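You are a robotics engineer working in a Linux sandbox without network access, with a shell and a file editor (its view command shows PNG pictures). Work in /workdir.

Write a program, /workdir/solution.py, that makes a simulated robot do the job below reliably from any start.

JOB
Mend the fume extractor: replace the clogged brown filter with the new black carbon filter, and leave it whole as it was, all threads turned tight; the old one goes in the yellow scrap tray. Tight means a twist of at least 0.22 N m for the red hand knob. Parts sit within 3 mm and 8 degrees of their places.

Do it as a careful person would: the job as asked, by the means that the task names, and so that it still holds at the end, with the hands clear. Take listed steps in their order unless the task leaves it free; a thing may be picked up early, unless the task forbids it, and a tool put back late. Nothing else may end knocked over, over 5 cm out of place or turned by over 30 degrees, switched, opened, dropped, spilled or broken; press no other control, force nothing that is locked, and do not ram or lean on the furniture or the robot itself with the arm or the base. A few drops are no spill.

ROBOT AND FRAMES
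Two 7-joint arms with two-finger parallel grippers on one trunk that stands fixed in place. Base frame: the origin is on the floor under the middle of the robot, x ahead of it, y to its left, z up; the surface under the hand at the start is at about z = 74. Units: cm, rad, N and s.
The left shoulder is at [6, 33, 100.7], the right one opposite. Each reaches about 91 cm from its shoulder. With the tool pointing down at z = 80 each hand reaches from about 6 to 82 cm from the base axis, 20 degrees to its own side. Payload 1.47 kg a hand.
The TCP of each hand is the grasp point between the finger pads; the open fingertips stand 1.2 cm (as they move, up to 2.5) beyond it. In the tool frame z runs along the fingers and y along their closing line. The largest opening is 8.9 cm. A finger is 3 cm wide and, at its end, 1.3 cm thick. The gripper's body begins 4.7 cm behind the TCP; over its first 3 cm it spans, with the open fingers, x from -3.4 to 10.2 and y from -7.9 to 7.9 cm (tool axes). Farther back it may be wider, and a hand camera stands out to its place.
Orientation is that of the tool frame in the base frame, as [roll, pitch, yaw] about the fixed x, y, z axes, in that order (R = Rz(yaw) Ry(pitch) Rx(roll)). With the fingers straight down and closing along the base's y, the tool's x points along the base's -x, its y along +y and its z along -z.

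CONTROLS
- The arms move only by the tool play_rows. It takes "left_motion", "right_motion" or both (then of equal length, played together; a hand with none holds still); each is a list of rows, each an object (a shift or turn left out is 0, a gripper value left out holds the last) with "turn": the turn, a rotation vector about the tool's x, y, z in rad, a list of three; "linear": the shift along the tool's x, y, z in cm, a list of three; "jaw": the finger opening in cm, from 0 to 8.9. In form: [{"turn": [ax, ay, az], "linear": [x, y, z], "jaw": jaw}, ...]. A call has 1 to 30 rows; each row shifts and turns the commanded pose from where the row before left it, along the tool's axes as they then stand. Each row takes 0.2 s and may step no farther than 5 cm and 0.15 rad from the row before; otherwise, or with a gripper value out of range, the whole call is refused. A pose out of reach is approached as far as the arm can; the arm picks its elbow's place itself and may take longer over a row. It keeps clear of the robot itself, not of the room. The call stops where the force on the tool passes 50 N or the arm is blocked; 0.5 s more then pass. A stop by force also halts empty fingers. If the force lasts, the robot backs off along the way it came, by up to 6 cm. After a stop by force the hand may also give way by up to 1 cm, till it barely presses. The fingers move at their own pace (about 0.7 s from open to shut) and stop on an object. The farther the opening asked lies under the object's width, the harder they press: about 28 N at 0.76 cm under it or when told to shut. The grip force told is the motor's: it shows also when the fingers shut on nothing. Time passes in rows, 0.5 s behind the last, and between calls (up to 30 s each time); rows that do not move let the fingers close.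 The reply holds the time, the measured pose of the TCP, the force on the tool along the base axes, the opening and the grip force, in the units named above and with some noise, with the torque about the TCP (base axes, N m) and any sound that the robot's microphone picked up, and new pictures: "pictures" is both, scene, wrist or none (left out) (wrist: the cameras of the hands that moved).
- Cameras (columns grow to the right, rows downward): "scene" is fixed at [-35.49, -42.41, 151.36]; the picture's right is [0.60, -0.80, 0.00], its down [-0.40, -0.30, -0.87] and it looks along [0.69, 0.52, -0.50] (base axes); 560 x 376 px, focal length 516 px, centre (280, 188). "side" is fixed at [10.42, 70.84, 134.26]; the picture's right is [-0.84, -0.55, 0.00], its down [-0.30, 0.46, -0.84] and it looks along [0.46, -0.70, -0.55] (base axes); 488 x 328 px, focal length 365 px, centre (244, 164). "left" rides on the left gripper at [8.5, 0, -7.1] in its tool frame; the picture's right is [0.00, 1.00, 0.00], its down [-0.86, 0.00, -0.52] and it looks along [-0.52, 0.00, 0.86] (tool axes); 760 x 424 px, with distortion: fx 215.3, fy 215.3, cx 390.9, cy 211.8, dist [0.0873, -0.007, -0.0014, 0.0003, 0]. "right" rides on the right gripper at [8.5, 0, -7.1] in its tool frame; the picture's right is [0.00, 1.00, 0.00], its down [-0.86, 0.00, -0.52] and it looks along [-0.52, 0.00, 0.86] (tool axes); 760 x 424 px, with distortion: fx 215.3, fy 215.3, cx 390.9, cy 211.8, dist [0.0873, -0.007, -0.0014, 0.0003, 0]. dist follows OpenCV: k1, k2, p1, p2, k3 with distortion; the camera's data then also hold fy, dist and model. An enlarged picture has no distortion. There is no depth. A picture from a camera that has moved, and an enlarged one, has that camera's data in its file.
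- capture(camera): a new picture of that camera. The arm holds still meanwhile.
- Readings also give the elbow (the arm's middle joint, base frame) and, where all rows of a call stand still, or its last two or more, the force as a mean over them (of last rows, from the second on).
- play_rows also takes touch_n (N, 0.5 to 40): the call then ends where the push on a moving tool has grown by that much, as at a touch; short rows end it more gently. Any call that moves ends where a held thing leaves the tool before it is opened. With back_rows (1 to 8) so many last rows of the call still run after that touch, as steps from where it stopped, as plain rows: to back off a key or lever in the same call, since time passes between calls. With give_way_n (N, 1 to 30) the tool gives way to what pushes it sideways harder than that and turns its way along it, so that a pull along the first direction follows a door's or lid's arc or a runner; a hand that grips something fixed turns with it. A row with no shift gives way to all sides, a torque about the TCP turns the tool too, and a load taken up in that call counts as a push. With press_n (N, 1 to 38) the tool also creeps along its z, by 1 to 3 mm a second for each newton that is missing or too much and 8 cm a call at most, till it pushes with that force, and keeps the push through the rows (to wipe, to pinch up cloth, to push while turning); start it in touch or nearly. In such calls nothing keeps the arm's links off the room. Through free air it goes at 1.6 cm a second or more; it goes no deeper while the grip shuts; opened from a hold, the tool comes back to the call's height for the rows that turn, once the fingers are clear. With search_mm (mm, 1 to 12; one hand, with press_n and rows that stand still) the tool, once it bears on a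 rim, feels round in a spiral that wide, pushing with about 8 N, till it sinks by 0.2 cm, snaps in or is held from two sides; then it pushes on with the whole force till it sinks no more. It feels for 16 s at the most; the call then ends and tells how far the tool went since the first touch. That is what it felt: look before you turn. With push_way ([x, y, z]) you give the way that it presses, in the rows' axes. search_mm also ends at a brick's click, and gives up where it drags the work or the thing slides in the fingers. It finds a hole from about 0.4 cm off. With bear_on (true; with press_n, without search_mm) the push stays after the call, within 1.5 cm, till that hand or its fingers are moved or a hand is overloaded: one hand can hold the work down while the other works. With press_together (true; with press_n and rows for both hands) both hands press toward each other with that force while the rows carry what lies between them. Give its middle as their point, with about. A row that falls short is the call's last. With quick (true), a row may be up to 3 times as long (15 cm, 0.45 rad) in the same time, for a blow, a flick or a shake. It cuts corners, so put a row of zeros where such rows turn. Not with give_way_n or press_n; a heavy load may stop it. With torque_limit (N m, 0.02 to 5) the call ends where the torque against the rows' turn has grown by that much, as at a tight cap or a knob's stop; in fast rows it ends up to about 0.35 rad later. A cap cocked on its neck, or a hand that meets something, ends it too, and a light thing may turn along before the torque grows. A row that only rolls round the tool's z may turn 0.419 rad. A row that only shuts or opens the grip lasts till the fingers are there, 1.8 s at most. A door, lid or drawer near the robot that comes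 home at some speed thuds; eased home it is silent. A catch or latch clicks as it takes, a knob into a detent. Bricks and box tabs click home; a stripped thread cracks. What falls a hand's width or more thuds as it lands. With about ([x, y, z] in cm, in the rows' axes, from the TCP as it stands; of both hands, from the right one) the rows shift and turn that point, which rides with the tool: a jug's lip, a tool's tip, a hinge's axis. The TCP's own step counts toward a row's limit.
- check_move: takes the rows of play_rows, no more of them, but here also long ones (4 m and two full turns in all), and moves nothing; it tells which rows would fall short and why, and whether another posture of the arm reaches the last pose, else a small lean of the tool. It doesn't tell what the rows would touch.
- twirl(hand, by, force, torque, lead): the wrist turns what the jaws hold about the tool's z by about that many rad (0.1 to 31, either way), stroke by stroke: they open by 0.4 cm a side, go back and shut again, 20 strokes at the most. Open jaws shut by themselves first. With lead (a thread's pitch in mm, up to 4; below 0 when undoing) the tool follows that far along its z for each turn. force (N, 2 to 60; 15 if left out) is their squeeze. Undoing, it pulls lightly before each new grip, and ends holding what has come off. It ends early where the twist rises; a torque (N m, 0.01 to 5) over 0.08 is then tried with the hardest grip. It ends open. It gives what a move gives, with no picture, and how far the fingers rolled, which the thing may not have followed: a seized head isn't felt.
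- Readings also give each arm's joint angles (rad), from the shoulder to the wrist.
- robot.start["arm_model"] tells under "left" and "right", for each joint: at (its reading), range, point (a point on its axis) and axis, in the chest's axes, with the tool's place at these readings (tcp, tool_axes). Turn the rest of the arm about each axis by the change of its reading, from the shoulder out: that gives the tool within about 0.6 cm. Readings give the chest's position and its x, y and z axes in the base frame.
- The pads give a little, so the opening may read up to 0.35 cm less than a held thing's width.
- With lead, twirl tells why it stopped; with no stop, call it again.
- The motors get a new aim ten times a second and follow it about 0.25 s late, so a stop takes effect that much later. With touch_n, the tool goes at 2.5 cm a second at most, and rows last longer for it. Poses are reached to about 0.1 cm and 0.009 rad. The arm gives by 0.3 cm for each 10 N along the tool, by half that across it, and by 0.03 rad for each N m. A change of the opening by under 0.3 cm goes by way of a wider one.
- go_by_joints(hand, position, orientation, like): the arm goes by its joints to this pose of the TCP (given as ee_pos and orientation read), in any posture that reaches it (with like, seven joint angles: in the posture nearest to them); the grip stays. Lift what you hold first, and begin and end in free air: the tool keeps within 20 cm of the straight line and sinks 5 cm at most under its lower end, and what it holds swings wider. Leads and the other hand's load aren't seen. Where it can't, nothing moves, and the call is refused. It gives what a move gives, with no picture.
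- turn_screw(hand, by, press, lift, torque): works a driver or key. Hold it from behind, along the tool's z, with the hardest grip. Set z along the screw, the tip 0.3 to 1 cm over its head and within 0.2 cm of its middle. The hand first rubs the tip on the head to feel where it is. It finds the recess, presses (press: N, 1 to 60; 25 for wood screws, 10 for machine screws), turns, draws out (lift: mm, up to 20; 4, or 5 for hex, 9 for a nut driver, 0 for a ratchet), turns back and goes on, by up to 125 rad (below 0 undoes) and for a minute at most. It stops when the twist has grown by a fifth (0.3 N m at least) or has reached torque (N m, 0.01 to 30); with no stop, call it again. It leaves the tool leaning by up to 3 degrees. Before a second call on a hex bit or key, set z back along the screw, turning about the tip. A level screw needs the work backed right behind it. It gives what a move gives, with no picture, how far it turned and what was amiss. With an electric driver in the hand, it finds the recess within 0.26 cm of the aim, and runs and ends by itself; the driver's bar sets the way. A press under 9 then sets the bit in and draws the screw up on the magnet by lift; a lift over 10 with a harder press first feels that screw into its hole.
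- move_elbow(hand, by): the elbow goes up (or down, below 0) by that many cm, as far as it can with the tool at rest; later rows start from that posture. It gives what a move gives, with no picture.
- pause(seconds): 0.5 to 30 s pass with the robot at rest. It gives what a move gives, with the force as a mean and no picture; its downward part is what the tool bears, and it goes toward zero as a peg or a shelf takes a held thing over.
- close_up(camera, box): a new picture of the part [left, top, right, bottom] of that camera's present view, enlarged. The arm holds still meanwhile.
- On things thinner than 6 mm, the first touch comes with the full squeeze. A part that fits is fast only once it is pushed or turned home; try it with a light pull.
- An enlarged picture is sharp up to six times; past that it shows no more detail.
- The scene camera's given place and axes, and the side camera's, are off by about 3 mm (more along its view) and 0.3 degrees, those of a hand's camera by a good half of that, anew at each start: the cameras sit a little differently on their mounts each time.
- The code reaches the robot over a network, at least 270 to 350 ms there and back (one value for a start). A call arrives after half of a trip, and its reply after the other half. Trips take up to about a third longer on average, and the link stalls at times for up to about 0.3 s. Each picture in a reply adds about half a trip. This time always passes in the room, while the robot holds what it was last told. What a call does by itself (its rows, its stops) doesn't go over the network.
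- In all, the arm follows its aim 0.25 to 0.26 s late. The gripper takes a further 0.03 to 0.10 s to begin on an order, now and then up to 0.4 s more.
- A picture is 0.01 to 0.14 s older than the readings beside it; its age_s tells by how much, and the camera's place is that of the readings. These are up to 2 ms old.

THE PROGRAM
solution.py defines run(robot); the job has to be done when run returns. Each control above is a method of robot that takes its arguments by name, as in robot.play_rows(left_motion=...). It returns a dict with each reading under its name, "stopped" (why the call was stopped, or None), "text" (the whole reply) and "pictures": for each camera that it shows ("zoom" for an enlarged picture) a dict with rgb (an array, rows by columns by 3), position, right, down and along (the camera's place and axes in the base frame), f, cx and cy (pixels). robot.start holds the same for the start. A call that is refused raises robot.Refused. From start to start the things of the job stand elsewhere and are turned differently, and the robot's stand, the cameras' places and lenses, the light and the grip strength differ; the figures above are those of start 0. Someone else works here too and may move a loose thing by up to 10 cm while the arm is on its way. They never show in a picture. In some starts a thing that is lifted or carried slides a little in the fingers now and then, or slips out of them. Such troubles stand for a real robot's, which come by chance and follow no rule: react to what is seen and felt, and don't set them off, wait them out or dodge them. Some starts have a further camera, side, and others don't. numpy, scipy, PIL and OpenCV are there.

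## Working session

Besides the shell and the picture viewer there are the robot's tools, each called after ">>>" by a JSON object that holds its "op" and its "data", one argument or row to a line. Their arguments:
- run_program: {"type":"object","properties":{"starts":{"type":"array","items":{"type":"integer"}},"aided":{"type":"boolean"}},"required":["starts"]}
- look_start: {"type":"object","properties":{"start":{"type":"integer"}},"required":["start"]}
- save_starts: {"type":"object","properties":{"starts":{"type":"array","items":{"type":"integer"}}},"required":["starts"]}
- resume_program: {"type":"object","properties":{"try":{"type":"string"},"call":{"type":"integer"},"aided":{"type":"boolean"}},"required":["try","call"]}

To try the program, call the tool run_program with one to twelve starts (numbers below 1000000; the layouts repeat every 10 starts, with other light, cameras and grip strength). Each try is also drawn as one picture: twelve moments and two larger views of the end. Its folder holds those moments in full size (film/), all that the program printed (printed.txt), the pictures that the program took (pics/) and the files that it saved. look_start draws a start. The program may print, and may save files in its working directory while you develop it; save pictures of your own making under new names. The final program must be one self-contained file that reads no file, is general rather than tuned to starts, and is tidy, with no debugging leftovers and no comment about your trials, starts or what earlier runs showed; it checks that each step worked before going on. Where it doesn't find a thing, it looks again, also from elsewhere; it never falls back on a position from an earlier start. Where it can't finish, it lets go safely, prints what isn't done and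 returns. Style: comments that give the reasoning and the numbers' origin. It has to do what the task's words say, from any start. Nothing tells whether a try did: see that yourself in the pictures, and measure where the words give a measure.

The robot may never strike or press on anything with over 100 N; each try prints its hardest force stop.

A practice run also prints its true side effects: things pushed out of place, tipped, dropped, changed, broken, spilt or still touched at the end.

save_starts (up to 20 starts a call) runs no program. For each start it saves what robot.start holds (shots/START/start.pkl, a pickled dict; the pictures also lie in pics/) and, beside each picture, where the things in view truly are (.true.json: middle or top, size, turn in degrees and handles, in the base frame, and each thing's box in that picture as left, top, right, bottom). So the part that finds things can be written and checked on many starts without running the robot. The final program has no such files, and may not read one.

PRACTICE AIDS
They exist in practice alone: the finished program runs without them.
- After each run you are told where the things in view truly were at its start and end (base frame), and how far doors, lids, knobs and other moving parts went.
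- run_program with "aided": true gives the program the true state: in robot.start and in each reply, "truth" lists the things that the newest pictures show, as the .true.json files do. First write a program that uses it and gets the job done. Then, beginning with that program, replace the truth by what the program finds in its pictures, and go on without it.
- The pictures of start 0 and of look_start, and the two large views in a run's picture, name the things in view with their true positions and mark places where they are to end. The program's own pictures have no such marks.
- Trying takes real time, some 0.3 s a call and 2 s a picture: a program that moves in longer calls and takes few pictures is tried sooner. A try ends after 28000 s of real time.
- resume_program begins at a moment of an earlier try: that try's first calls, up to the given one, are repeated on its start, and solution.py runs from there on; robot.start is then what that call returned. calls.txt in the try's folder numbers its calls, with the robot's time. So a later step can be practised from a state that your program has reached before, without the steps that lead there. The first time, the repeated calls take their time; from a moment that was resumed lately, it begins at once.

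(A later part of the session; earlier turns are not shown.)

```bash
cd /workdir && sed -n 1,520p final.py
```

```text
"""Change the filter of the fume extractor.

From the bottom up, the extractor's stud carries the filter, the wire guard and the red hand knob.
The hand on the extractor's side unscrews the knob, lays knob and guard on the mat, puts the brown
filter in the scrap tray and builds the stack up again round the black filter.

Each part is found afresh before it is gripped, by fitting a model of its edges to a picture from
the hand's camera. The same fit tells how the part sits in the fingers, and whether it has come to
rest where it should. A part that has been moved or has slipped is thus sought and taken again: a
tumbled knob is stood up by pitching the hand, an overturned disc is pinched at its rim and laid
over, and the other hand fetches what lies out of reach.

Units are cm, rad and N. The robot's sizes are those of its description; the sizes and colours of
things were measured in the hand camera's pictures.
"""
from dataclasses import dataclass, field, replace
from itertools import islice

import cv2
import numpy as np
from scipy import ndimage
from scipy.optimize import least_squares
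from scipy.spatial.transform import Rotation

# ------------------------------------------------------------------------------------- geometry

UP = np.array([0.0, 0.0, 1.0])
TIP = 2.5  # fingertips beyond the TCP when they are nearly shut
OVER = np.diag([1.0, -1.0, -1.0])  # half a turn about x
LEVEL = np.eye(3)[None]  # as a list of one orientation to try
SIXTH = np.pi / 3  # the guard has six spokes and the knob six lobes


def turn(vector):
    """Rotation matrix of a rotation vector, or of each in an array of them."""
    return Rotation.from_rotvec(vector).as_matrix()


def length(vector):
    return np.linalg.norm(vector, axis=-1)


def unit(vector):
    return vector / np.maximum(length(vector), 1e-9)[..., None]


def wrap(angle, period=2 * np.pi):
    return (angle + period / 2) % period - period / 2


def at(xy, z):
    return np.array([xy[0], xy[1], z], float)


def circle(count):
    """Level unit vectors, evenly spread."""
    angle = np.arange(count) * 2 * np.pi / count
    return np.stack([np.cos(angle), np.sin(angle), 0 * angle], -1)


def lean(axis):
    """The shortest rotation that takes the vertical to this axis."""
    about = np.cross(UP, axis)
    return turn(unit(about) * np.arctan2(length(about), axis[2]))


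def angle_between(axes, others):
    return np.arccos(np.clip((np.trace(axes.T @ others) - 1) / 2, -1, 1))


@dataclass
class Pose:
    """A place and three axes, the columns of R. A part's place is the middle of its underside."""
    p: np.ndarray
    R: np.ndarray = field(default_factory=lambda: np.eye(3))

    def __matmul__(self, other):
        return Pose(self.point(other.p), self.R @ other.R)

    def inverse(self):
        return Pose(-self.p @ self.R, self.R.T)

    def point(self, local):
        return self.p + np.asarray(local) @ self.R.T

    def shifted(self, by):
        return Pose(self.p + by, self.R)

    def near(self, other, distance, angle):
        return length(self.p - other.p) < distance and angle_between(self.R, other.R) < angle

    def spun_like(self, other):
        """Of the six spins that look alike, the one nearest to that of another pose."""
        x = other.R[:, 0] @ self.R
        return Pose(self.p, self.R @ turn(UP * SIXTH * np.round(np.arctan2(x[1], x[0]) / SIXTH)))

    @property
    def axis(self):
        return self.R[:, 2]

    @property
    def tilt(self):
        return np.arccos(np.clip(self.axis[2], -1, 1))

    @property
    def spin(self):
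        level = lean(self.axis).T @ self.R
        return np.arctan2(level[1, 0], level[0, 0])


# ---------------------------------------------------------------------------------------- parts

# What an edge looks like, going outward across it: any change of colour, the start of blue, the
# end of a dark hole, a thin wire, the end of red, and the end of red where only an outline shows.
STEP, BLUE, HOLE, WIRE, RED, FLANK = range(6)


def edge(kind, points, tangents, outward, faces):
    """Rows that describe points of an edge; faces are the normals of the two faces meeting there."""
    columns = np.broadcast_arrays(points, tangents, outward, *faces)
    return np.column_stack([*columns, np.full(len(points), kind)])


def ring(kind, radius, z, count, face=UP, corner=0.0):
    """A round edge on a face; corner is 1 where a side wall meets it squarely and 0 where it is flush."""
    out = circle(count)
    faces = (UP, -UP) if kind == WIRE else (face, corner * out + (1 - corner) * face)
    outward = out + face if kind == RED else out
    points = out * np.reshape(radius, (-1, 1)) + z * UP
    # The tangents follow the lobes where there are any: their slope is what tells the knob's spin.
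    return edge(kind, points, unit(np.roll(points, -1, 0) - np.roll(points, 1, 0)), outward, faces)


def hub_edges(top, bottom):
    return [ring(STEP, 1.2, top, 24, UP, 1), ring(HOLE, 0.36, top, 12),
            ring(STEP, 1.2, bottom, 24, -UP), ring(HOLE, 0.36, bottom, 12, -UP)]


def filter_edges():
    """A disc with a blue rim 0.25 wide, and a blue hub with a bore."""
    return [ring(BLUE, 5.25, 1.0, 60), ring(BLUE, 5.25, 0.0, 60, -UP)] + hub_edges(2.6, 0.0)


def guard_edges():
    """A dome of four wire rings and six spokes, and a hub with a bore."""
    dome = [(2.2, 1.9), (3.3, 1.65), (4.4, 1.05), (5.4, 0.12)]
    rows = hub_edges(2.9, 1.65) + [ring(WIRE, radius, z, 24) @ spun(np.pi / 24) for radius, z in dome]
    out = circle(6)
    for (r0, z0), (r1, z1) in zip(dome, dome[1:]):
        middle = out * (r0 + r1) / 2 + UP * (z0 + z1) / 2
        rows.append(edge(WIRE, middle, unit(out * (r1 - r0) + UP * (z1 - z0)), np.cross(UP, out), (UP, -UP)))
    return rows


def spun(angle):
    """Multiplier that turns the rows of an edge about the part's axis."""
    matrix = np.eye(16)
    matrix[:15, :15] = np.kron(np.eye(5), turn(UP * angle).T)
    return matrix


def knob_edges():
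    """A body whose radius swings from 1.80 at a lobe to 1.62 between two, on a round boss, with a bore."""
    radius = 1.71 + 0.09 * np.cos(np.arange(36) * SIXTH)
    rows = [ring(RED, radius, 2.0, 36, UP, 1), ring(RED, radius, 0.6, 36, -UP, 1),
            ring(HOLE, 0.305, 2.0, 12), ring(HOLE, 0.305, 0.0, 12, -UP),
            ring(STEP, 0.9, 0.0, 18, -UP, 1 / 3)]  # the body hides the boss unless it is seen from low down
    out = circle(6)
    flanks = (out @ turn(UP * SIXTH / 2), out @ turn(-UP * SIXTH / 2))
    return rows + [edge(FLANK, 1.8 * out + z * UP, UP, out, flanks) for z in (0.95, 1.3, 1.65)]


@dataclass
class Rim:
    """How an overturned disc is pinched at its rim. A bite gives the radius and height in the disc
    of the point between the fingertips, and the fingers' slope to the disc's plane."""
    opening: float  # the lower finger must fit in between the disc and the table
    bite: tuple  # as the fingers go in
    shut: tuple  # once the squeeze has swung the disc into line with the pads
    width: float
    lift: float  # by which it is off the table after that swing


def pinch(out, side, radius, z, slope):
    """The tool's pose in a disc's frame for a bite from this direction, with the camera to this side."""
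    along, across = np.sin(slope) * UP - np.cos(slope) * out, side * np.cross(UP, out)
    return Pose(radius * out + z * UP - TIP * along, np.column_stack([across, np.cross(along, across), along]))


@dataclass(eq=False)
class Part:
    name: str
    edges: np.ndarray
    radius: float
    body: float  # its height without the hub
    height: float
    mark: float  # height of the middle of what gives the part away in a picture
    width: float  # of the hub or knob that is gripped
    depth: float  # how far the fingertips reach down past its top
    seat: float  # height of its underside over the table when it sits on the stud
    recess: float = 0.0  # height of the hub's lower face
    rim: Rim = None

    def middle(self, pose):
        return pose.point(UP * self.mark)

    def lowest(self, pose):
        """Height of its lowest point."""
        return pose.point(self.edges[:, :3])[:, 2].min()

    def overturned(self, pose):
        """Whether it is a disc with its hub underneath, out of the fingers' reach."""
        return self is not KNOB and pose.axis[2] < 0

    def bulk(self, pose):
        """Points on both its faces, too close together for the stud to hide between them."""
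        return pose.point(np.vstack([share * self.radius * circle(24) + z * UP
                                     for share in (0.25, 0.5, 0.75, 1.0) for z in (0, self.body)]))


KNOB = Part("red hand knob", np.vstack(knob_edges()), 1.8, 2.0, 2.0, 1.3, 3.5, 1.7, 10.45)
GUARD = Part("wire guard", np.vstack(guard_edges()), 5.6, 2.0, 2.9, 2.9, 2.3, 0.8, 7.55, 1.65,
             Rim(1.8, (4.0, 1.4, 0.75), (3.85, 1.3, 0.58), 0.55, 3.0))
OLD = Part("brown filter", np.vstack(filter_edges()), 5.5, 1.0, 2.6, 1.8, 2.3, 1.3, 6.6, 0.0,
           Rim(3.1, (3.8, 0.65, 0.75), (4.5, 0.5, 0.0), 1.0, 8.0))
NEW = replace(OLD, name="black filter")

# -------------------------------------------------------------------------------------- pictures

# The hand camera in the tool frame, from the robot's description; columns: right, down, along.
MOUNT = Pose(np.array([8.5, 0.0, -7.1]), np.array([[0, -0.8559, -0.5172], [1, 0, 0], [0, -0.5172, 0.8559]]))


def camera_pose(picture):
    return Pose(np.array(picture["position"], float),
                np.array([picture["right"], picture["down"], picture["along"]], float).T)


def blueness(rgb):
    """About 0.4 on the filters' rim and hub, and 0.15 at most on the pale blue mat."""
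    return (rgb[..., 2] - rgb[..., 0]) / (rgb[..., 2] + rgb[..., 0] + 20)


def redness(rgb):
    """0.4 to 0.65 on the knob, even where it shines pink, and near or under 0 on brown and yellow."""
    red, green, blue = np.moveaxis(rgb, -1, 0)
    return (red - green - np.maximum(green - blue, 0)) / (red + 20)


def yellowness(rgb):
    """About 0.55 on the tray, and 0.25 at most on the brown filter."""
    red, green, blue = np.moveaxis(rgb, -1, 0)
    return (np.minimum(red, 1.3 * green) - blue) / (red + blue + 20)


class View:
    """A picture with the pose of its camera and, for a hand camera, that of the tool."""

    def __init__(self, picture, camera, tool=None, gap=0.0):
        self.rgb = picture["rgb"].astype(np.float32)
        self.camera, self.tool, self.gap = camera, tool, gap
        self.focal = np.array([picture["f"], picture.get("fy", picture["f"])])
        self.centre = np.array([picture["cx"], picture["cy"]]) - 0.5  # a pixel's middle is at +0.5
        self.dist = picture.get("dist")

    def project(self, points):
        local = (points - self.camera.p) @ self.camera.R
        xy = local[..., :2] / np.maximum(local[..., 2:], 0.1)
        if self.dist is not None:
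            k1, k2, p1, p2, k3 = self.dist
            x, y = xy[..., 0], xy[..., 1]
            r2 = np.minimum(x * x + y * y, 6.0)  # the polynomial folds back far outside the picture
            gain = 1 + r2 * (k1 + r2 * (k2 + r2 * k3))
            xy = np.stack([x * gain + 2 * p1 * x * y + p2 * (r2 + 2 * x * x),
                           y * gain + 2 * p2 * x * y + p1 * (r2 + 2 * y * y)], -1)
        return xy * self.focal + self.centre

    def scale(self, points):
        """Pixels for each cm at these points."""
        return self.focal[0] / np.maximum((points - self.camera.p) @ self.camera.R[:, 2], 1.0)

    def read(self, pixels, image=None):
        """Values at an array of pixel positions, rows by columns by 2; zero outside the picture."""
        return cv2.remap(self.rgb if image is None else image, pixels.astype(np.float32), None, cv2.INTER_LINEAR)

    def plan(self, middle, half, cell):
        """The picture as it falls on a level square round a point, and the places of the cells."""
        steps = np.arange(-half, half + cell / 2, cell)
        x, y = np.meshgrid(steps, steps, indexing="ij")
        places = middle + np.stack([x, y, 0 * x], -1)
        blur = max(0.4 * cell * float(self.scale(middle)), 0.5)
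        return self.read(self.project(places), cv2.GaussianBlur(self.rgb, (0, 0), min(blur, 4.0))), places

    def along_ray(self, point, z):
        """Where the line of sight through a point has the height z; either may be many."""
        ray = point - self.camera.p
        return self.camera.p + ((z - self.camera.p[2]) / ray[..., 2])[..., None] * ray

    def shows(self, points):
        """Which points lie in the picture and not behind a finger."""
        pixels = self.project(points)
        shown = np.all((pixels > 3) & (pixels < np.array(self.rgb.shape[1::-1]) - 4), -1)
        if self.tool is not None:
            local = self.tool.inverse().point(points)
            for x in (1.5, 0.0, -1.5):  # a finger is 3 wide, and thickens from 1.3 at its end
                share = (MOUNT.p[0] - x) / np.maximum(MOUNT.p[0] - local[..., 0], 1e-3)
                crossing = MOUNT.p + share[..., None] * (local - MOUNT.p)
                aside, back = np.abs(crossing[..., 1]) - self.gap / 2, TIP - crossing[..., 2]
                shown &= ~((share < 1) & (back > 0) & (aside > 0) & (aside < 1.3 + 0.5 * back))
        return shown

    def grain(self, point):
        """Which way edges as far off as this point run, as cosine and sine of twice their normal's angle."""
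        scale = float(self.scale(point))
        image = cv2.GaussianBlur(self.rgb, (0, 0), max(0.7, 0.04 * scale))
        gx, gy = (cv2.Sobel(image, cv2.CV_32F, dx, 1 - dx, scale=1 / 8) for dx in (1, 0))
        xx, yy, xy = (cv2.GaussianBlur((a * b).sum(-1), (0, 0), 0.13 * scale)
                      for a, b in ((gx, gx), (gy, gy), (gx, gy)))
        total = xx + yy + (45 / scale) ** 2 + 1.0  # keeps noise and soft shadows from counting
        return np.dstack([(xx - yy) / total, 2 * xy / total])


# ---------------------------------------------------------------------------------- finding parts

@dataclass
class Sighting:
    pose: Pose
    quality: float  # share of the edges in view that the picture bears out


def edges_in_view(view, part, pose):
    """The edge points that should show: places in the part, picture normals and kinds."""
    local, kinds = part.edges[:, :3], part.edges[:, 15].astype(int)
    points = pose.point(local)
    tangent, outward, face_a, face_b = (part.edges[:, i:i + 3] @ pose.R.T for i in (3, 6, 9, 12))
    to_camera = unit(view.camera.p - points)
    facing_a, facing_b = (face_a * to_camera).sum(1), (face_b * to_camera).sum(1)
    faces_seen = (facing_a > 0).astype(int) + (facing_b > 0)
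    keep = (faces_seen > 0) & view.shows(points) & ~((kinds == FLANK) & (faces_seen == 2))
    keep &= (kinds != HOLE) | (facing_a > 0.35)  # a bore seen at a glancing angle is a mere slit
    kinds = np.where((kinds == RED) & (faces_seen == 2), STEP, np.where(kinds == FLANK, RED, kinds))
    pixels = view.project(points)
    along = unit(view.project(points + 0.02 * tangent) - pixels)
    normals = np.stack([along[:, 1], -along[:, 0]], -1)
    normals *= np.where(((view.project(points + 0.02 * outward) - pixels) * normals).sum(1) < 0, -1, 1)[:, None]
    return local[keep], normals[keep], kinds[keep]


def find_edges(view, points, normals, kinds, reach):
    """Look across each edge, up to reach; gives where it shows best, in pixels, and how clearly.

    A clearness of 1 is about the faintest real edge: 8 grey levels, or 0.1 in hue.
    """
    pitch, half_wire = 0.025, 4  # cm between samples, and samples across half of a wire 0.2 thick
    count = int(reach / pitch) + 12
    offsets = np.arange(-count, count + 1) * pitch
    scale = view.scale(points)[:, None]
    pixels = view.project(points)
    line = pixels[:, None] + (offsets * scale)[..., None] * normals[:, None]
    side = (0.06 * scale * normals[:, ::-1] * [1, -1])[:, None]
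    colours = sum(view.read(line + k * side) for k in (-1, 0, 1)) / 3
    sigma = max(1.5, 0.7 / (pitch * float(scale.mean())))
    blur = np.hypot(sigma, 1.0 / (pitch * float(scale.mean())))

    def rise(values):
        return ndimage.gaussian_filter1d(values, sigma, axis=1, order=1) * blur * np.sqrt(2 * np.pi)

    change = rise(colours)
    both_sides = -(np.roll(change, half_wire, 1) * np.roll(change, -half_wire, 1)).sum(-1)
    responses = np.stack([length(change) / 14, change @ [-1, 0, 1] / 15, change.sum(-1) / 20,
                          np.sqrt(np.maximum(both_sides, 0)) / 14, change @ [-1, 1.5, -0.5] / 25])
    response = responses[kinds, np.arange(len(kinds))]
    favoured = np.sqrt(np.maximum(response, 0)) * np.exp(-0.5 * (offsets / reach) ** 2)
    peak = (response >= np.roll(response, 1, 1)) & (response >= np.roll(response, -1, 1))
    favoured *= peak & (np.abs(offsets) <= reach)
    best = np.clip(favoured.argmax(1), 1, 2 * count - 1)
    before, top, after = (response[np.arange(len(best)), best + k] for k in (-1, 0, 1))
    offset = offsets[best] + pitch * np.clip((after - before) / np.maximum(4 * top - 2 * (before + after), 1e-6), -1, 1)
    return pixels + offset[:, None] * scale * normals, top * (favoured.max(1) > 0)


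def refine(view, part, guess, sway=0.3):
    """Draw a part's edges onto those of the picture; sway is the doubt about the guess's axis."""
    middle = UP * part.mark

    def moved(x):
        R = guess.R @ turn(x[3:])
        return Pose(guess.point(middle) + x[:3] - R @ middle, R)

    x = np.zeros(6)
    doubt = np.array([2.0, 2.0, 2.0, sway, sway, 1.0])
    for reach in (0.5, 0.4, 0.3, 0.2, 0.15, 0.15):  # at most half the 1.1 between the guard's rings
        local, normals, kinds = edges_in_view(view, part, moved(x))
        if len(local) < 20:
            return Sighting(guess, 0.0)
        points = moved(x).point(local)
        scale = view.scale(points)
        found, clearness = find_edges(view, points, normals, kinds, reach)

        def misses(y):
            return ((view.project(moved(y).point(local)) - found) * normals).sum(1) / scale

        slope = np.stack([(misses(x + 1e-3 * e) - misses(x)) / 1e-3 for e in np.eye(6)], 1)
        for _ in range(4):  # an edge is good to 0.05 cm; those far off count less and less
            miss = misses(x)
            weight = np.clip(clearness, 0, 1) ** 2 / (1 + (miss / (0.3 * reach)) ** 2) ** 2 / 0.05 ** 2
            x = x - np.linalg.solve(slope.T @ (weight[:, None] * slope) + np.diag(doubt ** -2.0),
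                                    slope.T @ (weight * miss) + x / doubt ** 2)
    borne_out = (np.abs(misses(x)) < np.maximum(0.07, 0.8 / scale)) & (clearness > 0.7)
    return Sighting(moved(x), float(borne_out.mean()))


def agreement(view, grain, edges, places, axes):
    """For many poses at once: how well the picture's grain runs along these edges."""
    points = places[:, None] + edges[:, :3] @ axes.transpose(0, 2, 1)
    tangent, face_a, face_b = (edges[:, i:i + 3] @ axes.transpose(0, 2, 1) for i in (3, 9, 12))
    to_camera = view.camera.p - points
    seen = ((face_a * to_camera).sum(-1) > 0) | ((face_b * to_camera).sum(-1) > 0)
    pixels = view.project(points)
    u, v = np.moveaxis(unit(view.project(points + 0.05 * tangent) - pixels), -1, 0)
    cosine, sine = np.moveaxis(view.read(pixels, grain), -1, 0)
    matches = seen * (cosine * (v * v - u * u) - sine * 2 * u * v)
    return matches.sum(1) / np.maximum(seen.sum(1), len(edges) / 3)  # a pose that shows few edges proves little


def marks(view, part, middle, half):
    """Points on the lines of sight to what may be this part: red blobs, blue hubs or pale hubs with a hole."""
    cell = 0.1
    image, places = view.plan(middle, half, cell)
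    if part is GUARD:  # a dark spot with an evenly pale ring round it, halfway out on the hub's face
        grey = np.log(image.sum(-1) + 30)
        around = [np.roll(grey, np.round(0.75 * way[:2] / cell).astype(int), (0, 1)) for way in circle(8)]
        around = np.sort(around, 0)
        score = around[0] - ndimage.gaussian_filter(grey, 1.0) - 0.5 * (around[6] - around[0])
        score *= ndimage.uniform_filter(np.abs(blueness(image)), 15) < 0.2
        floor = 0.03
    else:  # a blob at least half as wide as a hub; opening the mask wipes out the filters' thin rim
        mask = redness(image) > 0.25 if part is KNOB else blueness(image) > 0.27
        score = ndimage.gaussian_filter(ndimage.distance_transform_edt(ndimage.binary_fill_holes(
            ndimage.binary_opening(mask, iterations=4) if part is KNOB else
            ndimage.binary_opening(ndimage.binary_closing(mask, iterations=5), iterations=7))), 3.0) * cell
        floor = 0.6
    peaks = (score == ndimage.maximum_filter(score, 21)) & (score > floor)
    return places[peaks][np.argsort(-score[peaks])[:8]]


def leanings(part):
    """Orientations worth trying: a disc may lean steeply on the housing, the knob may lie any way."""
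    step, most = (np.pi / 12, np.pi) if part is KNOB else (0.14, 1.26)
    vectors = [tilt * way for tilt in np.arange(0, most + 0.01, step)
               for way in circle(max(1, round(2 * np.pi * np.sin(tilt) / step)))]
    return turn(np.array(vectors))


def best_spin(view, grain, part, pose):
    axes = pose.R @ turn(np.outer(np.arange(-15, 15) * SIXTH / 30, UP))
    scores = agreement(view, grain, part.edges, np.tile(pose.p, (len(axes), 1)), axes)
    return Pose(pose.p, axes[scores.argmax()])


def track(view, part, guess, grain=None):
    """Fit a part that should lie within about 0.5 cm of the guess, however it is spun."""
    # The axis is held at first: free from the outset, the small knob can settle at a false slant.
    rough = refine(view, part, guess, 0.01).pose
    if part in (KNOB, GUARD):
        rough = best_spin(view, view.grain(guess.p) if grain is None else grain, part, rough)
    return refine(view, part, refine(view, part, rough, 0.01).pose)


def track_either_way(view, part, guess, grain=None):
    """As track, but the knob, whose outline is much the same upside down, is also tried that way."""
    fit = track(view, part, guess, grain)
    if part is not KNOB:
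        return fit
    flipped = track(view, part, fit.pose @ Pose(2 * UP * part.mark, OVER), grain)
    # The boss is red on red and may not show, so the fit that has it in view gets a head start of
    # up to 0.12: half of the 0.22 that the boss's edge counts for.
    toward = unit(view.camera.p - fit.pose.p)
    return max(fit, flipped, key=lambda either: either.quality - 0.06 * either.pose.axis @ toward)


def best_first(fits):
    return sorted(fits, key=lambda fit: -fit.quality)


def sightings(view, part, points, heights, axes, mark=None):
    """Fit the part on each line of sight, from the three best of these heights and orientations.

    The lines pass through the part's mark, unless another height on its axis is given.
    """
    mark = part.mark if mark is None else mark
    fits = []
    for point in points:
        grain = view.grain(point)
        tried = np.tile(axes, (len(heights), 1, 1))
        places = np.repeat(view.along_ray(point, heights), len(axes), 0) - mark * tried[:, :, 2]
        for i in np.argsort(-agreement(view, grain, part.edges[::2], places, tried))[:3]:
            fits.append(track_either_way(view, part, Pose(places[i], tried[i]), grain))
    return best_first(fits)


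def is_brown(view, pose):
    """Whether a filter's face is brown: red less blue over their sum is 0.28 on it, and 0 on carbon."""
    points = pose.point(np.vstack([radius * circle(24) + UP for radius in (2.8, 3.8, 4.6)]))
    colours = view.read(view.project(points)[None])[0][view.shows(points)]
    return len(colours) > 0 and np.median(-blueness(colours)) > 0.11


# ------------------------------------------------------------------------------------------- hand

TABLE = 74.0  # as described; measured anew once the knob has been found
OPEN = 4.8  # opening for a grip: 0.6 to spare on each side of the knob
POSTURE = [0.5, 0.3, 0.0, 1.7, 0.0, 1.2, -2.3]  # joints of an arm reaching ahead, elbow up, tool down
PITCH = (-1.13, 0.61)  # camera side up, camera side down: beyond these the gripper's body meets the table
YAWS = sorted(np.arange(-2, 20) * np.pi / 12 - 0.3, key=abs)  # all that the wrist can do, the easiest first


class Setback(Exception):
    """A step went wrong in a way that a fresh look and another try can mend."""
```

```bash
cd /workdir && sed -n 520,1000p final.py
```

```text
class Unfinished(Exception):
    """The job cannot be taken further."""


def rows_through(poses):
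    steps = [before.inverse() @ after for before, after in zip(poses, poses[1:])]
    return [{"linear": step.p.tolist(), "turn": Rotation.from_matrix(step.R).as_rotvec().tolist()} for step in steps]


def drawn_back(tool, by=4.5):
    """Back along the fingers; by default so far that their tips are clear of any part they were round."""
    return tool.shifted(-tool.axis * by)


def eased(poses, step):
    """The same way with poses put in between, so that no row is longer than step or turns by over 0.14."""
    way = poses[:1]
    for before, after in zip(poses, poses[1:]):
        shift, swing = after.p - before.p, Rotation.from_matrix(before.R.T @ after.R).as_rotvec()
        count = int(max(length(shift) / step, length(swing) / 0.1401)) + 1
        way += [Pose(before.p + shift * k / count, before.R @ turn(swing * k / count)) for k in range(1, count + 1)]
    return way


class Hand:
    def __init__(self, robot, side):
        self.robot, self.side = robot, side
        self.sign = 1 if side == "left" else -1
        self.reply = robot.start
        self.shoulder = np.array([6.0, 33.0 * self.sign])
        self.load = None  # the part in the fingers
        self.width = 0.0  # of that part, where it is gripped
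        self.mount = MOUNT  # until it is calibrated
        self.lens = robot.start["pictures"][side]
        # The camera's reported pose is off the tool's readings by a constant. With that taken
        # out, each picture also tells where the tool stood, which a picture's reply does not.
        given, nominal = camera_pose(self.lens), self.pose @ MOUNT
        self.offset = Pose(given.p - nominal.p, given.R @ nominal.R.T)

    def reading(self, name):
        return self.reply[f"{self.side}_{name}"]

    @property
    def pose(self):
        return Pose(np.array(self.reading("ee_pos"), float),
                    Rotation.from_euler("xyz", self.reading("orientation")).as_matrix())

    @property
    def gap(self):
        return self.reading("finger_gap")

    def downward(self, yaw=0.0, pitch=0.0):
        """Tool axes with the fingers down. Yaw 0 has the camera toward the robot; the wrist has
        most of a full turn left from there, outward."""
        return turn(UP * self.sign * (0.3 + yaw)) @ turn([0, -pitch, 0]) @ np.diag([-1.0, 1.0, -1.0])

    def grips(self):
        """The motor's force shows on empty fingers too, so the gap must fit; it reads up to 0.35 small."""
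        return abs(self.gap - self.width) < 0.5 and self.reading("grip_force") > 5

    def way(self, target, step, arc=0.14):
        """Poses along the straight line to a target, rolling the way round that the wrist can go.

        The default arc keeps a row under its limit of 0.15.
        """
        start = self.pose
        relative = start.R.T @ target.R
        roll = np.arctan2(relative[1, 0] - relative[0, 1], relative[0, 0] + relative[1, 1])
        swing = Rotation.from_matrix(relative @ turn(-UP * roll)).as_rotvec()
        wrist = self.reading("joint angles")[6] - self.sign * roll
        if abs(roll) > 0.6 and abs(wrist) > np.pi:
            roll += self.sign * np.sign(wrist) * 2 * np.pi
        shift = target.p - start.p
        count = max(1, int(np.ceil(max(length(shift) / step, np.hypot(roll, length(swing)) / arc))))
        return [Pose(start.p + shift * t, start.R @ turn(swing * t) @ turn(UP * roll * t))
                for t in np.linspace(0, 1, count + 1)]

    def can_follow(self, poses):
        """Ask the robot, with the way thinned out to well under its 30 rows."""
        rows = rows_through(poses[:-1:len(poses) // 15 + 1] + poses[-1:])
        return "every row is in reach" in self.robot.check_move(**{f"{self.side}_motion": rows})["text"]

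    def reaches(self, target, *onward):
        return self.can_follow(self.way(target, 20.0, 0.6) + list(onward))

    def play(self, rows, **options):
        """Play any number of rows; tells whether they were stopped."""
        for first in range(0, len(rows), 30):
            self.reply = self.robot.play_rows(**{f"{self.side}_motion": rows[first:first + 30]}, **options)
            if self.load is not None and not self.grips():
                name, self.load = self.load.name, None
                raise Setback(f"the {name} slipped out of the fingers")
            if self.reply["stopped"]:
                return True
        return False

    def follow(self, poses):
        """Move through free air, as far as the arm reaches. A still row lets the lagging arm catch up."""
        if self.play(rows_through(poses) + [{}]):
            raise Setback("the hand was stopped on its way")

    def go(self, target, step=4.0):
        self.follow(self.way(target, step))

    def rise(self, z):
        if self.pose.p[2] < z - 0.5:
            self.go(Pose(at(self.pose.p, z), self.pose.R), 2.0)

    def back_off(self):
        self.go(drawn_back(self.pose), 1.5)

    def feel(self, target, force=6.0, step=0.5):
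        """Move gently until something is touched; tells whether it was."""
        return self.play(rows_through(self.way(target, step)) + [{}], touch_n=force)

    def settle(self, target, within=0.05):
        """Friction leaves the arm 0.1 cm off; sending it again by what is missing halves that."""
        for _ in range(6):
            miss = self.pose.p - target.p
            there = length(miss[:2]) < within and self.pose.near(target, within + 0.06, 0.014)
            if there or self.feel(target):
                return

    def open(self, gap=OPEN):
        self.load = None
        if abs(self.gap - gap) > 0.2:
            self.play([{"jaw": gap}])

    def shut(self, part, width, lift=0.0):
        """Grip; a disc that is pinched at its rim is first lifted, so that it can swing into line."""
        self.width = width
        self.play([{"jaw": 0.0}])
        self.rise(self.pose.p[2] + lift)
        if not self.grips():
            raise Setback(f"the fingers missed the {part.name}")
        self.load = part

    def twirl(self, **options):
        """Turn the knob with a squeeze of 30 N, about that of shut fingers; tells why it stopped."""
        self.load = None
        self.reply = self.robot.twirl(hand=self.side, force=30, **options)
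        return self.reply["stopped"] or ""

    def unfold(self):
        """Rows can leave the shoulder cramped or the wrist turned over; high in free air, undo that."""
        off = np.abs(np.subtract(self.reading("joint angles"), POSTURE))
        if max(off[0], off[2]) > 1.0 or off[4] > 1.8:
            try:
                self.reply = self.robot.go_by_joints(hand=self.side, position=self.reading("ee_pos"),
                                                     orientation=self.reading("orientation"), like=POSTURE)
            except self.robot.Refused:
                pass  # the present posture will have to do

    def look(self, point=None, radius=None):
        """A whole picture, or one enlarged to show a ball of this radius round a point."""
        if point is None:
            picture = self.robot.capture(camera=self.side)["pictures"][self.side]
        else:
            whole = View(self.lens, self.pose @ self.mount)
            size = np.array(whole.rgb.shape[1::-1])
            half = float(np.clip(radius * whole.scale(point), 40, size[1] / 2))
            middle = np.clip(whole.project(point), half, size - half)
            box = [int(value) for value in (*(middle - half), *(middle + half))]
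            picture = self.robot.close_up(camera=self.side, box=box)["pictures"]["zoom"]
        given = camera_pose(picture)
        tool = Pose(given.p - self.offset.p, self.offset.R.T @ given.R) @ MOUNT.inverse()
        return View(picture, tool @ self.mount, tool, self.gap)


def gripper_points(gap):
    """Points on the fingers, the gripper's body and the wrist, and on the camera's line of sight."""
    fingers = [(x, side * (gap / 2 + thick * (1.3 + 0.5 * (TIP - z))), z)
               for x in (-1.5, 0, 1.5) for side in (-1, 1) for thick in np.linspace(0, 1, 5)
               for z in (TIP, 1, -0.5, -2, -3.5)]
    body = [(x, y, z) for x in np.linspace(-3.4, 10.2, 8) for y in np.linspace(-7.9, 7.9, 9) for z in (-4.7, -7.7)]
    wrist = [4.5 * circle(12) + z * UP for z in range(-11, -30, -3)]
    return np.vstack([fingers, body, *wrist, np.outer(np.linspace(0.3, 1, 6), MOUNT.p)])


def upright_pitch(axis):
    """The tool's pitch at which a part with this axis, in the tool frame, stands upright."""
    return np.arctan2(-axis[0], -axis[2])


def laying_pitch(axis):
    """The pitch for laying a part down: upright, or on its side where the hand cannot pitch that far.

    Let go within 0.45 of upright, the knob falls onto its foot: it tips over only at 0.6.
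    """
    pitch = upright_pitch(axis)
    if abs(pitch - np.clip(pitch, *PITCH)) > 0.45:
        pitch -= np.sign(pitch) * np.pi / 2
    return np.clip(pitch, *PITCH)


# -------------------------------------------------------------------------------------------- job

STUD_TOP = 11.5  # over the table
HOUSING = 6.6  # half the width of the extractor's square housing, and also its height
TRAY_HALF, TRAY_RIM, TRAY_FLOOR = 8.0, 3.0, 0.4
CARRY = 3.8  # a load's height over the table: it clears by 0.9 a part that someone has moved in its way
SLOPE = 0.55  # a little less than that of the line from the stud's top to the housing's edge
TRAVEL = 19.0  # TCP over the table at which the fingertips clear even a disc that leans on the stud
LOOKOUT = 30.0  # TCP over the table at which the camera sees the whole mat
SURE = 0.55  # true fits have a quality of 0.6 to 1, fits to clutter one of about 0.4
CLEAR = 0.75  # from this quality on, no better fit is sought
TORQUE = 0.35  # N m; 0.22 is asked for, and the rest is margin for the sensor's noise
TRIES = 16  # for each step; righting a tumbled knob alone may take four


class Job:
    def __init__(self, robot):
        self.robot = robot
        self.hand = None  # the one in use: the worker, but for fetching what it cannot reach
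        self.worker = self.helper = None
        self.table = TABLE
        self.stud = None  # its place on the table, with the axes of the housing
        self.guard_spin = 0.0
        self.tray = None
        self.mat = False  # for each cell round the extractor, whether the mat has been seen there
        self.free = None  # places on the mat, with the room round each
        self.known = {}  # where each part lay when last seen
        self.held = None  # pose of the part in the fingers, in the tool frame
        self.shunned = []  # tool axes with which a grip has just gone wrong
        self.tight = False

    # ---- getting the bearings

    def find_extractor(self):
        """Pick the hand on the extractor's side, and gauge the stud and that hand's camera."""
        left, right = Hand(self.robot, "left"), Hand(self.robot, "right")
        for glimpse in self.glimpses(left, right):
            self.worker, self.helper = (left, right) if glimpse.p[1] > 1 else (right, left)
            self.stand_aside(self.helper)
            self.hand = self.worker
            self.stud = Pose(at(glimpse.p, self.table))
            for shift in ((-13, 0), (-3, 0), (-8, 8)):  # a finger may hide the stack from one of these
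                self.to_lookout(shift)
                guard = self.spot_stack(self.hand)
                if guard is not None:
                    self.hand.open()
                    self.calibrate(guard.shifted(UP * (KNOB.seat - GUARD.seat)).p)
                    return
        raise Unfinished("the extractor is nowhere to be seen")

    def glimpses(self, left, right):
        """Where the guard seems to be: first from where the hands stand, then from over the table."""
        yield from filter(None, map(self.spot_stack, (right, left)))
        for xy in ((45, 0), (45, -20), (40, 15), (58, -10)):
            self.stand_aside(left)
            right.go(Pose(at(xy, TABLE + LOOKOUT + 4), right.downward()))
            yield from filter(None, [self.spot_stack(right)])

    @staticmethod
    def stand_aside(hand):
        """High and outside its own shoulder, where the other arm never comes."""
        hand.go(Pose(at((30, 45 * hand.sign), TABLE + 38), hand.downward()))

    @staticmethod
    def spot_stack(hand):
        """The guard's pose, if a red blob has a level guard and a brown filter under it.

        The leaflet's pictures of the same parts fail this, since they stand on a slant.
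        """
        knob_z = TABLE + KNOB.seat + KNOB.mark
        for point in marks(hand.look(), KNOB, np.array([60.0, 0.0, knob_z]), 32):
            view = hand.look(point, 10)
            fit = sightings(view, GUARD, [point], knob_z + np.arange(-4, 4.1, 0.5), LEVEL,
                            KNOB.seat + KNOB.mark - GUARD.seat)[0]
            if (fit.quality > 0.4 and fit.pose.tilt < 0.2 and abs(fit.pose.p[2] - TABLE - GUARD.seat) < 5
                    and is_brown(view, fit.pose.shifted(UP * (OLD.seat - GUARD.seat)))):
                return fit.pose
        return None

    def calibrate(self, foot):
        """Look at the knob from all round, and solve for its place and the camera's on the hand.

        The camera sits up to 0.3 cm off its given place, while the bores have 0.06 cm of play on
        the stud. Views half a turn apart see that error with opposite signs.
        """
        hand, views, pixels = self.hand, [], []
        for shift, yaw, pitch in (((0, 0, 13), 0, 0), ((0, 0, 8), 0, 0), ((0, 0, 8), 1.5, 0), ((0, 0, 8), 3, 0),
                                  ((0, 4 * hand.sign, 8.5), 1.5, 0), ((-4, 0, 8), 0, 0.35), ((0, 0, 5.5), 0, 0)):
            hand.go(Pose(foot + shift, hand.downward(yaw, pitch)))
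            hand.play([{}])
            view = hand.look(foot, 7.5)
            fits = sightings(view, KNOB, marks(view, KNOB, foot + UP * KNOB.mark, 3),
                             foot[2] + KNOB.mark + np.arange(-1.5, 1.6, 0.5), LEVEL)
            if fits and fits[0].quality > 0.7 and fits[0].pose.tilt < 0.15:
                views.append(view)
                pixels.append(view.project(fits[0].pose.point(UP * KNOB.height)))
                foot = np.mean([foot, fits[0].pose.p], 0)
        if len(views) < 5:
            raise Unfinished("the knob cannot be made out well enough to gauge the stud")

        def misses(x):
            """In units of what is to be expected: 0.4 px, and 0.2 cm and 0.003 rad for the mount."""
            hand.mount = MOUNT @ Pose(x[3:6], turn(x[6:]))
            for view in views:
                view.camera = view.tool @ hand.mount
            off = [(view.project(x[:3]) - pixel) / 0.4 for view, pixel in zip(views, pixels)]
            return np.concatenate(off + [x[3:6] / 0.2, x[6:] / 0.003])

        x = least_squares(misses, np.r_[foot + UP * KNOB.height, np.zeros(6)], loss="soft_l1",
                          x_scale=[1] * 6 + [0.02] * 3).x
        misses(x)
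        self.table = x[2] - KNOB.height - KNOB.seat
        self.stud = Pose(at(x, self.table), self.housing_axes(views[0], at(x, self.table + HOUSING)))
        self.guard_spin = track(views[1], GUARD, self.seat(GUARD)).pose.spin
        self.known = {part: self.seat(part) for part in (KNOB, GUARD, OLD)}

    @staticmethod
    def housing_axes(view, top):
        sides = circle(4)
        outline = np.vstack([edge(STEP, HOUSING * sides + along * np.cross(UP, sides), np.cross(UP, sides),
                                  sides, (UP, UP)) for along in np.linspace(-6, 6, 9)])
        axes = turn(np.outer(np.radians(np.arange(-45, 45, 2)), UP))
        return axes[agreement(view, view.grain(top), outline, np.tile(top, (len(axes), 1)), axes).argmax()]

    def seat(self, part):
        return Pose(self.stud.p + UP * part.seat, turn(UP * self.guard_spin))

    # ---- looking

    def to_lookout(self, shift=(-13, 0), yaw=0.0):
        """High over the mat; the default shift from the stud brings all of the mat into view."""
        hand = self.hand
        out = self.stud.p[:2] + shift - hand.shoulder
        xy = hand.shoulder + out * min(1.0, 62 / length(out))  # as far as the arm reaches that high
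        self.pass_over(Pose(at(xy, self.table + LOOKOUT), hand.downward(yaw)))
        hand.unfold()

    def survey(self):
        """Find the free parts of the mat, the spare filter while it lies there, and the tray."""
        for shift in ((-13, 0), (-8, 14), (-8, -16), (-18, 8), (2, 6)):
            self.to_lookout(shift)
            view = self.hand.look()
            self.map_mat(view)
            if NEW in self.known and not self.on_stud(self.known[NEW]):
                for fit in self.scan(view, NEW, self.known[NEW].p + UP * NEW.mark, 14)[:1]:
                    self.known[NEW] = fit.pose
            tray = self.spot_tray(view)
            if tray is not None:
                self.tray = tray
                return
        raise Unfinished("the scrap tray is nowhere to be seen")

    def spot_tray(self, view):
        cell = 0.25
        image, places = view.plan(self.stud.p + [-8, 0, TRAY_RIM], 45, cell)
        labels, count = ndimage.label(ndimage.binary_closing(yellowness(image) > 0.38, iterations=2))
        if count == 0:
            return None
        yellow = places[labels == np.bincount(labels.ravel())[1:].argmax() + 1]
        # Seen from aside, the near wall widens the blob. A line of sight that meets the tray's
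        # foot crosses the rim's level outside the rim, and one that meets the rim lands on the
        # table outside the foot: what the two outlines share is the tray itself.
        outlines = [cv2.convexHull(points[:, :2].astype(np.float32))
                    for points in (yellow, view.along_ray(yellow, self.table))]
        shared = cv2.intersectConvexConvex(*outlines)[1]
        if shared is None:
            return None
        middle, size, angle = cv2.minAreaRect(shared)
        if max(abs(side - 2 * TRAY_HALF) for side in size) > 1.8:
            return None
        return Pose(at(middle, self.table), turn(UP * np.radians(angle)))

    def map_mat(self, view):
        """The mat is what has the commonest colour round the extractor; all else is in the way."""
        cell = 0.5
        image, places = view.plan(self.stud.p, 32, cell)
        grey = np.log(image + 10)
        tint = grey - grey.mean(-1, keepdims=True)
        distance = length(places - self.stud.p)
        near = (distance > 9) & (distance < 22) & view.shows(places)
        samples = tint[near][::5]
        commonest = samples[(length(samples[:, None] - samples) < 0.03).sum(1).argmax()]
        alike = (length(tint - commonest) < 0.06) & view.shows(places)
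        brightness = grey.mean(-1) - np.median(grey.mean(-1)[alike & near])
        self.mat = self.mat | ndimage.binary_closing(alike & (brightness > -0.55) & (brightness < 0.35))
        self.free = places[self.mat], ndimage.distance_transform_edt(self.mat)[self.mat] * cell

    def free_spots(self, part, spacious=False):
        """Places to lay a part down, best first and apart from each other."""
        places, room = self.free
        taken = [(pose.p, other.radius) for other, pose in self.known.items() if other is not part]
        if part is KNOB and self.on_stud(self.known[OLD]) and not spacious:  # leave the large guard its place
            taken += [(spot, GUARD.radius) for spot in islice(self.free_spots(GUARD), 1)]
        for place, radius in taken:
            room = np.minimum(room, length((places - place)[:, :2]) - radius)
        distance = length(places - self.stud.p)
        reach = np.maximum(*(length(places[:, :2] - hand.shoulder) for hand in (self.hand, self.worker)))
        # Room counts up to 2.5 all round, or 8 for a slanting hand; then come a short way, and
        # that nothing is carried over the place.
        score = np.minimum(room - part.radius, 8 if spacious else 2.5) - 0.04 * distance - 0.01 * reach
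        for end in [self.tray.p] + [place for place, _ in taken]:
            route = np.linspace(at(self.stud.p, 0), at(end, 0), 20)[:, :2]
            aside = length(places[:, None, :2] - route).min(1)
            score -= 0.1 * np.maximum(NEW.radius + part.radius + 2 - aside, 0)
        # 13.5 from the stud, the gripper's body clears the stack; 66 is the reach with the tool down.
        score[(room < part.radius + 0.3) | (distance < 13.5) | (reach < 28) | (reach > 66)] = -np.inf
        while np.isfinite(score).any():
            spot = places[score.argmax()]
            yield spot
            score[length(places - spot) < part.radius + 4] = -np.inf

    def plausible(self, view, part, fit):
        """A good fit, of the right colour, to something that rests on what is there to rest on.

        Behind the extractor that is the table alone, as far back as 22: the leaflet stands there,
        and the knobs printed on it seem to hover or to lie beyond it.
        """
        ahead, aside, _ = self.stud.inverse().point(fit.pose.p)
        # Distance is told by size alone: to 0.5 cm from 15 cm away, to 2 cm from 35.
        slack = 0.15 + (length(fit.pose.p - view.camera.p) / 26) ** 2
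        if max(abs(ahead), abs(aside)) < HOUSING + part.radius:
            support = STUD_TOP
        else:
            support = TRAY_RIM if ahead < HOUSING else 0.0
        return (fit.quality > SURE and ahead < 22 and -slack < part.lowest(fit.pose) - self.table < support + slack
                and (part not in (OLD, NEW) or is_brown(view, fit.pose) == (part is OLD)))

    def scan(self, view, part, middle, half):
        """All that passes for this part in a square round a point, however it lies; best first."""
        points = list(marks(view, part, middle, half))
        if part is GUARD and length((middle - self.stud.p)[:2]) < half:  # the stud may fill its hole
            points.append(part.middle(self.seat(part)))
        heights = self.table + np.arange(-0.5, 12, 1.0)
        fits = sightings(view, part, points, heights + part.mark, leanings(part))
        if part is KNOB:  # its slant is easily misjudged at first, so the likeliest one is tried in any case
            fits += sightings(view, part, points, heights + part.mark, LEVEL)
        else:  # an overturned disc shows the lower face of its hub
            fits += sightings(view, part, points, heights + part.height - part.recess,
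                              leanings(part) @ OVER, part.recess)
        kept = []
        for fit in best_first(fits):
            if self.plausible(view, part, fit) and all(length(fit.pose.p - other.pose.p) > 5 for other in kept):
                kept.append(fit)
        return kept

    def see(self, part, guess):
        """The part's pose from a close look, if it is at or near the guess."""
        middle = part.middle(guess)
        view = self.hand.look(middle, 7.5)
        fit = track_either_way(view, part, guess)
        fits = [fit] if self.plausible(view, part, fit) else []
        if not fits or fit.quality < CLEAR:
            fits += self.scan(view, part, middle, 10)
        if not fits:
            return None
        pose = best_first(fits)[0].pose
        self.known[part] = pose.spun_like(self.known.get(part, pose))
        return self.known[part]

    def whereabouts(self, part):
        """Where the part may be, with a tool pose to look at it from: first where it last lay, then
        whatever shows from one lookout after another."""
        hand = self.hand
        if part in self.known:
            yield self.known[part], Pose(at(self.known[part].p, self.table + TRAVEL), hand.downward())
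        tiles = [self.stud.p + [x, y, part.mark] for x, y in ((-8, -13), (-8, 13))]
        for shift, yaw in (((-13, 0), 0), ((4, -8), 1.5), ((-4, 16), 0), ((-22, 0), 0), ((-4, -22), 0), ((0, 8), 3)):
            self.to_lookout(shift, yaw)
            view = hand.look()
            fits = self.scan(view, part, self.stud.p + [-8, 0, part.mark], 40)
            for tile in tiles:
                if not fits:
                    fits = self.scan(hand.look(tile, 20), part, tile, 20)
            for fit in fits[:3]:  # down the line of sight, so that nothing comes between
                nearer = view.along_ray(fit.pose.p, view.camera.p[2] + TRAVEL - LOOKOUT)
                yield fit.pose, view.tool.shifted(nearer - view.camera.p)

    def find(self, part):
        """Bring the open hand over the part, ready to go down for it; tells its pose, or None.

        The hand sinks only toward what it has just seen, and until two looks in a row agree.
        """
        for guess, viewpoint in self.whereabouts(part):
            self.pass_over(viewpoint)
```

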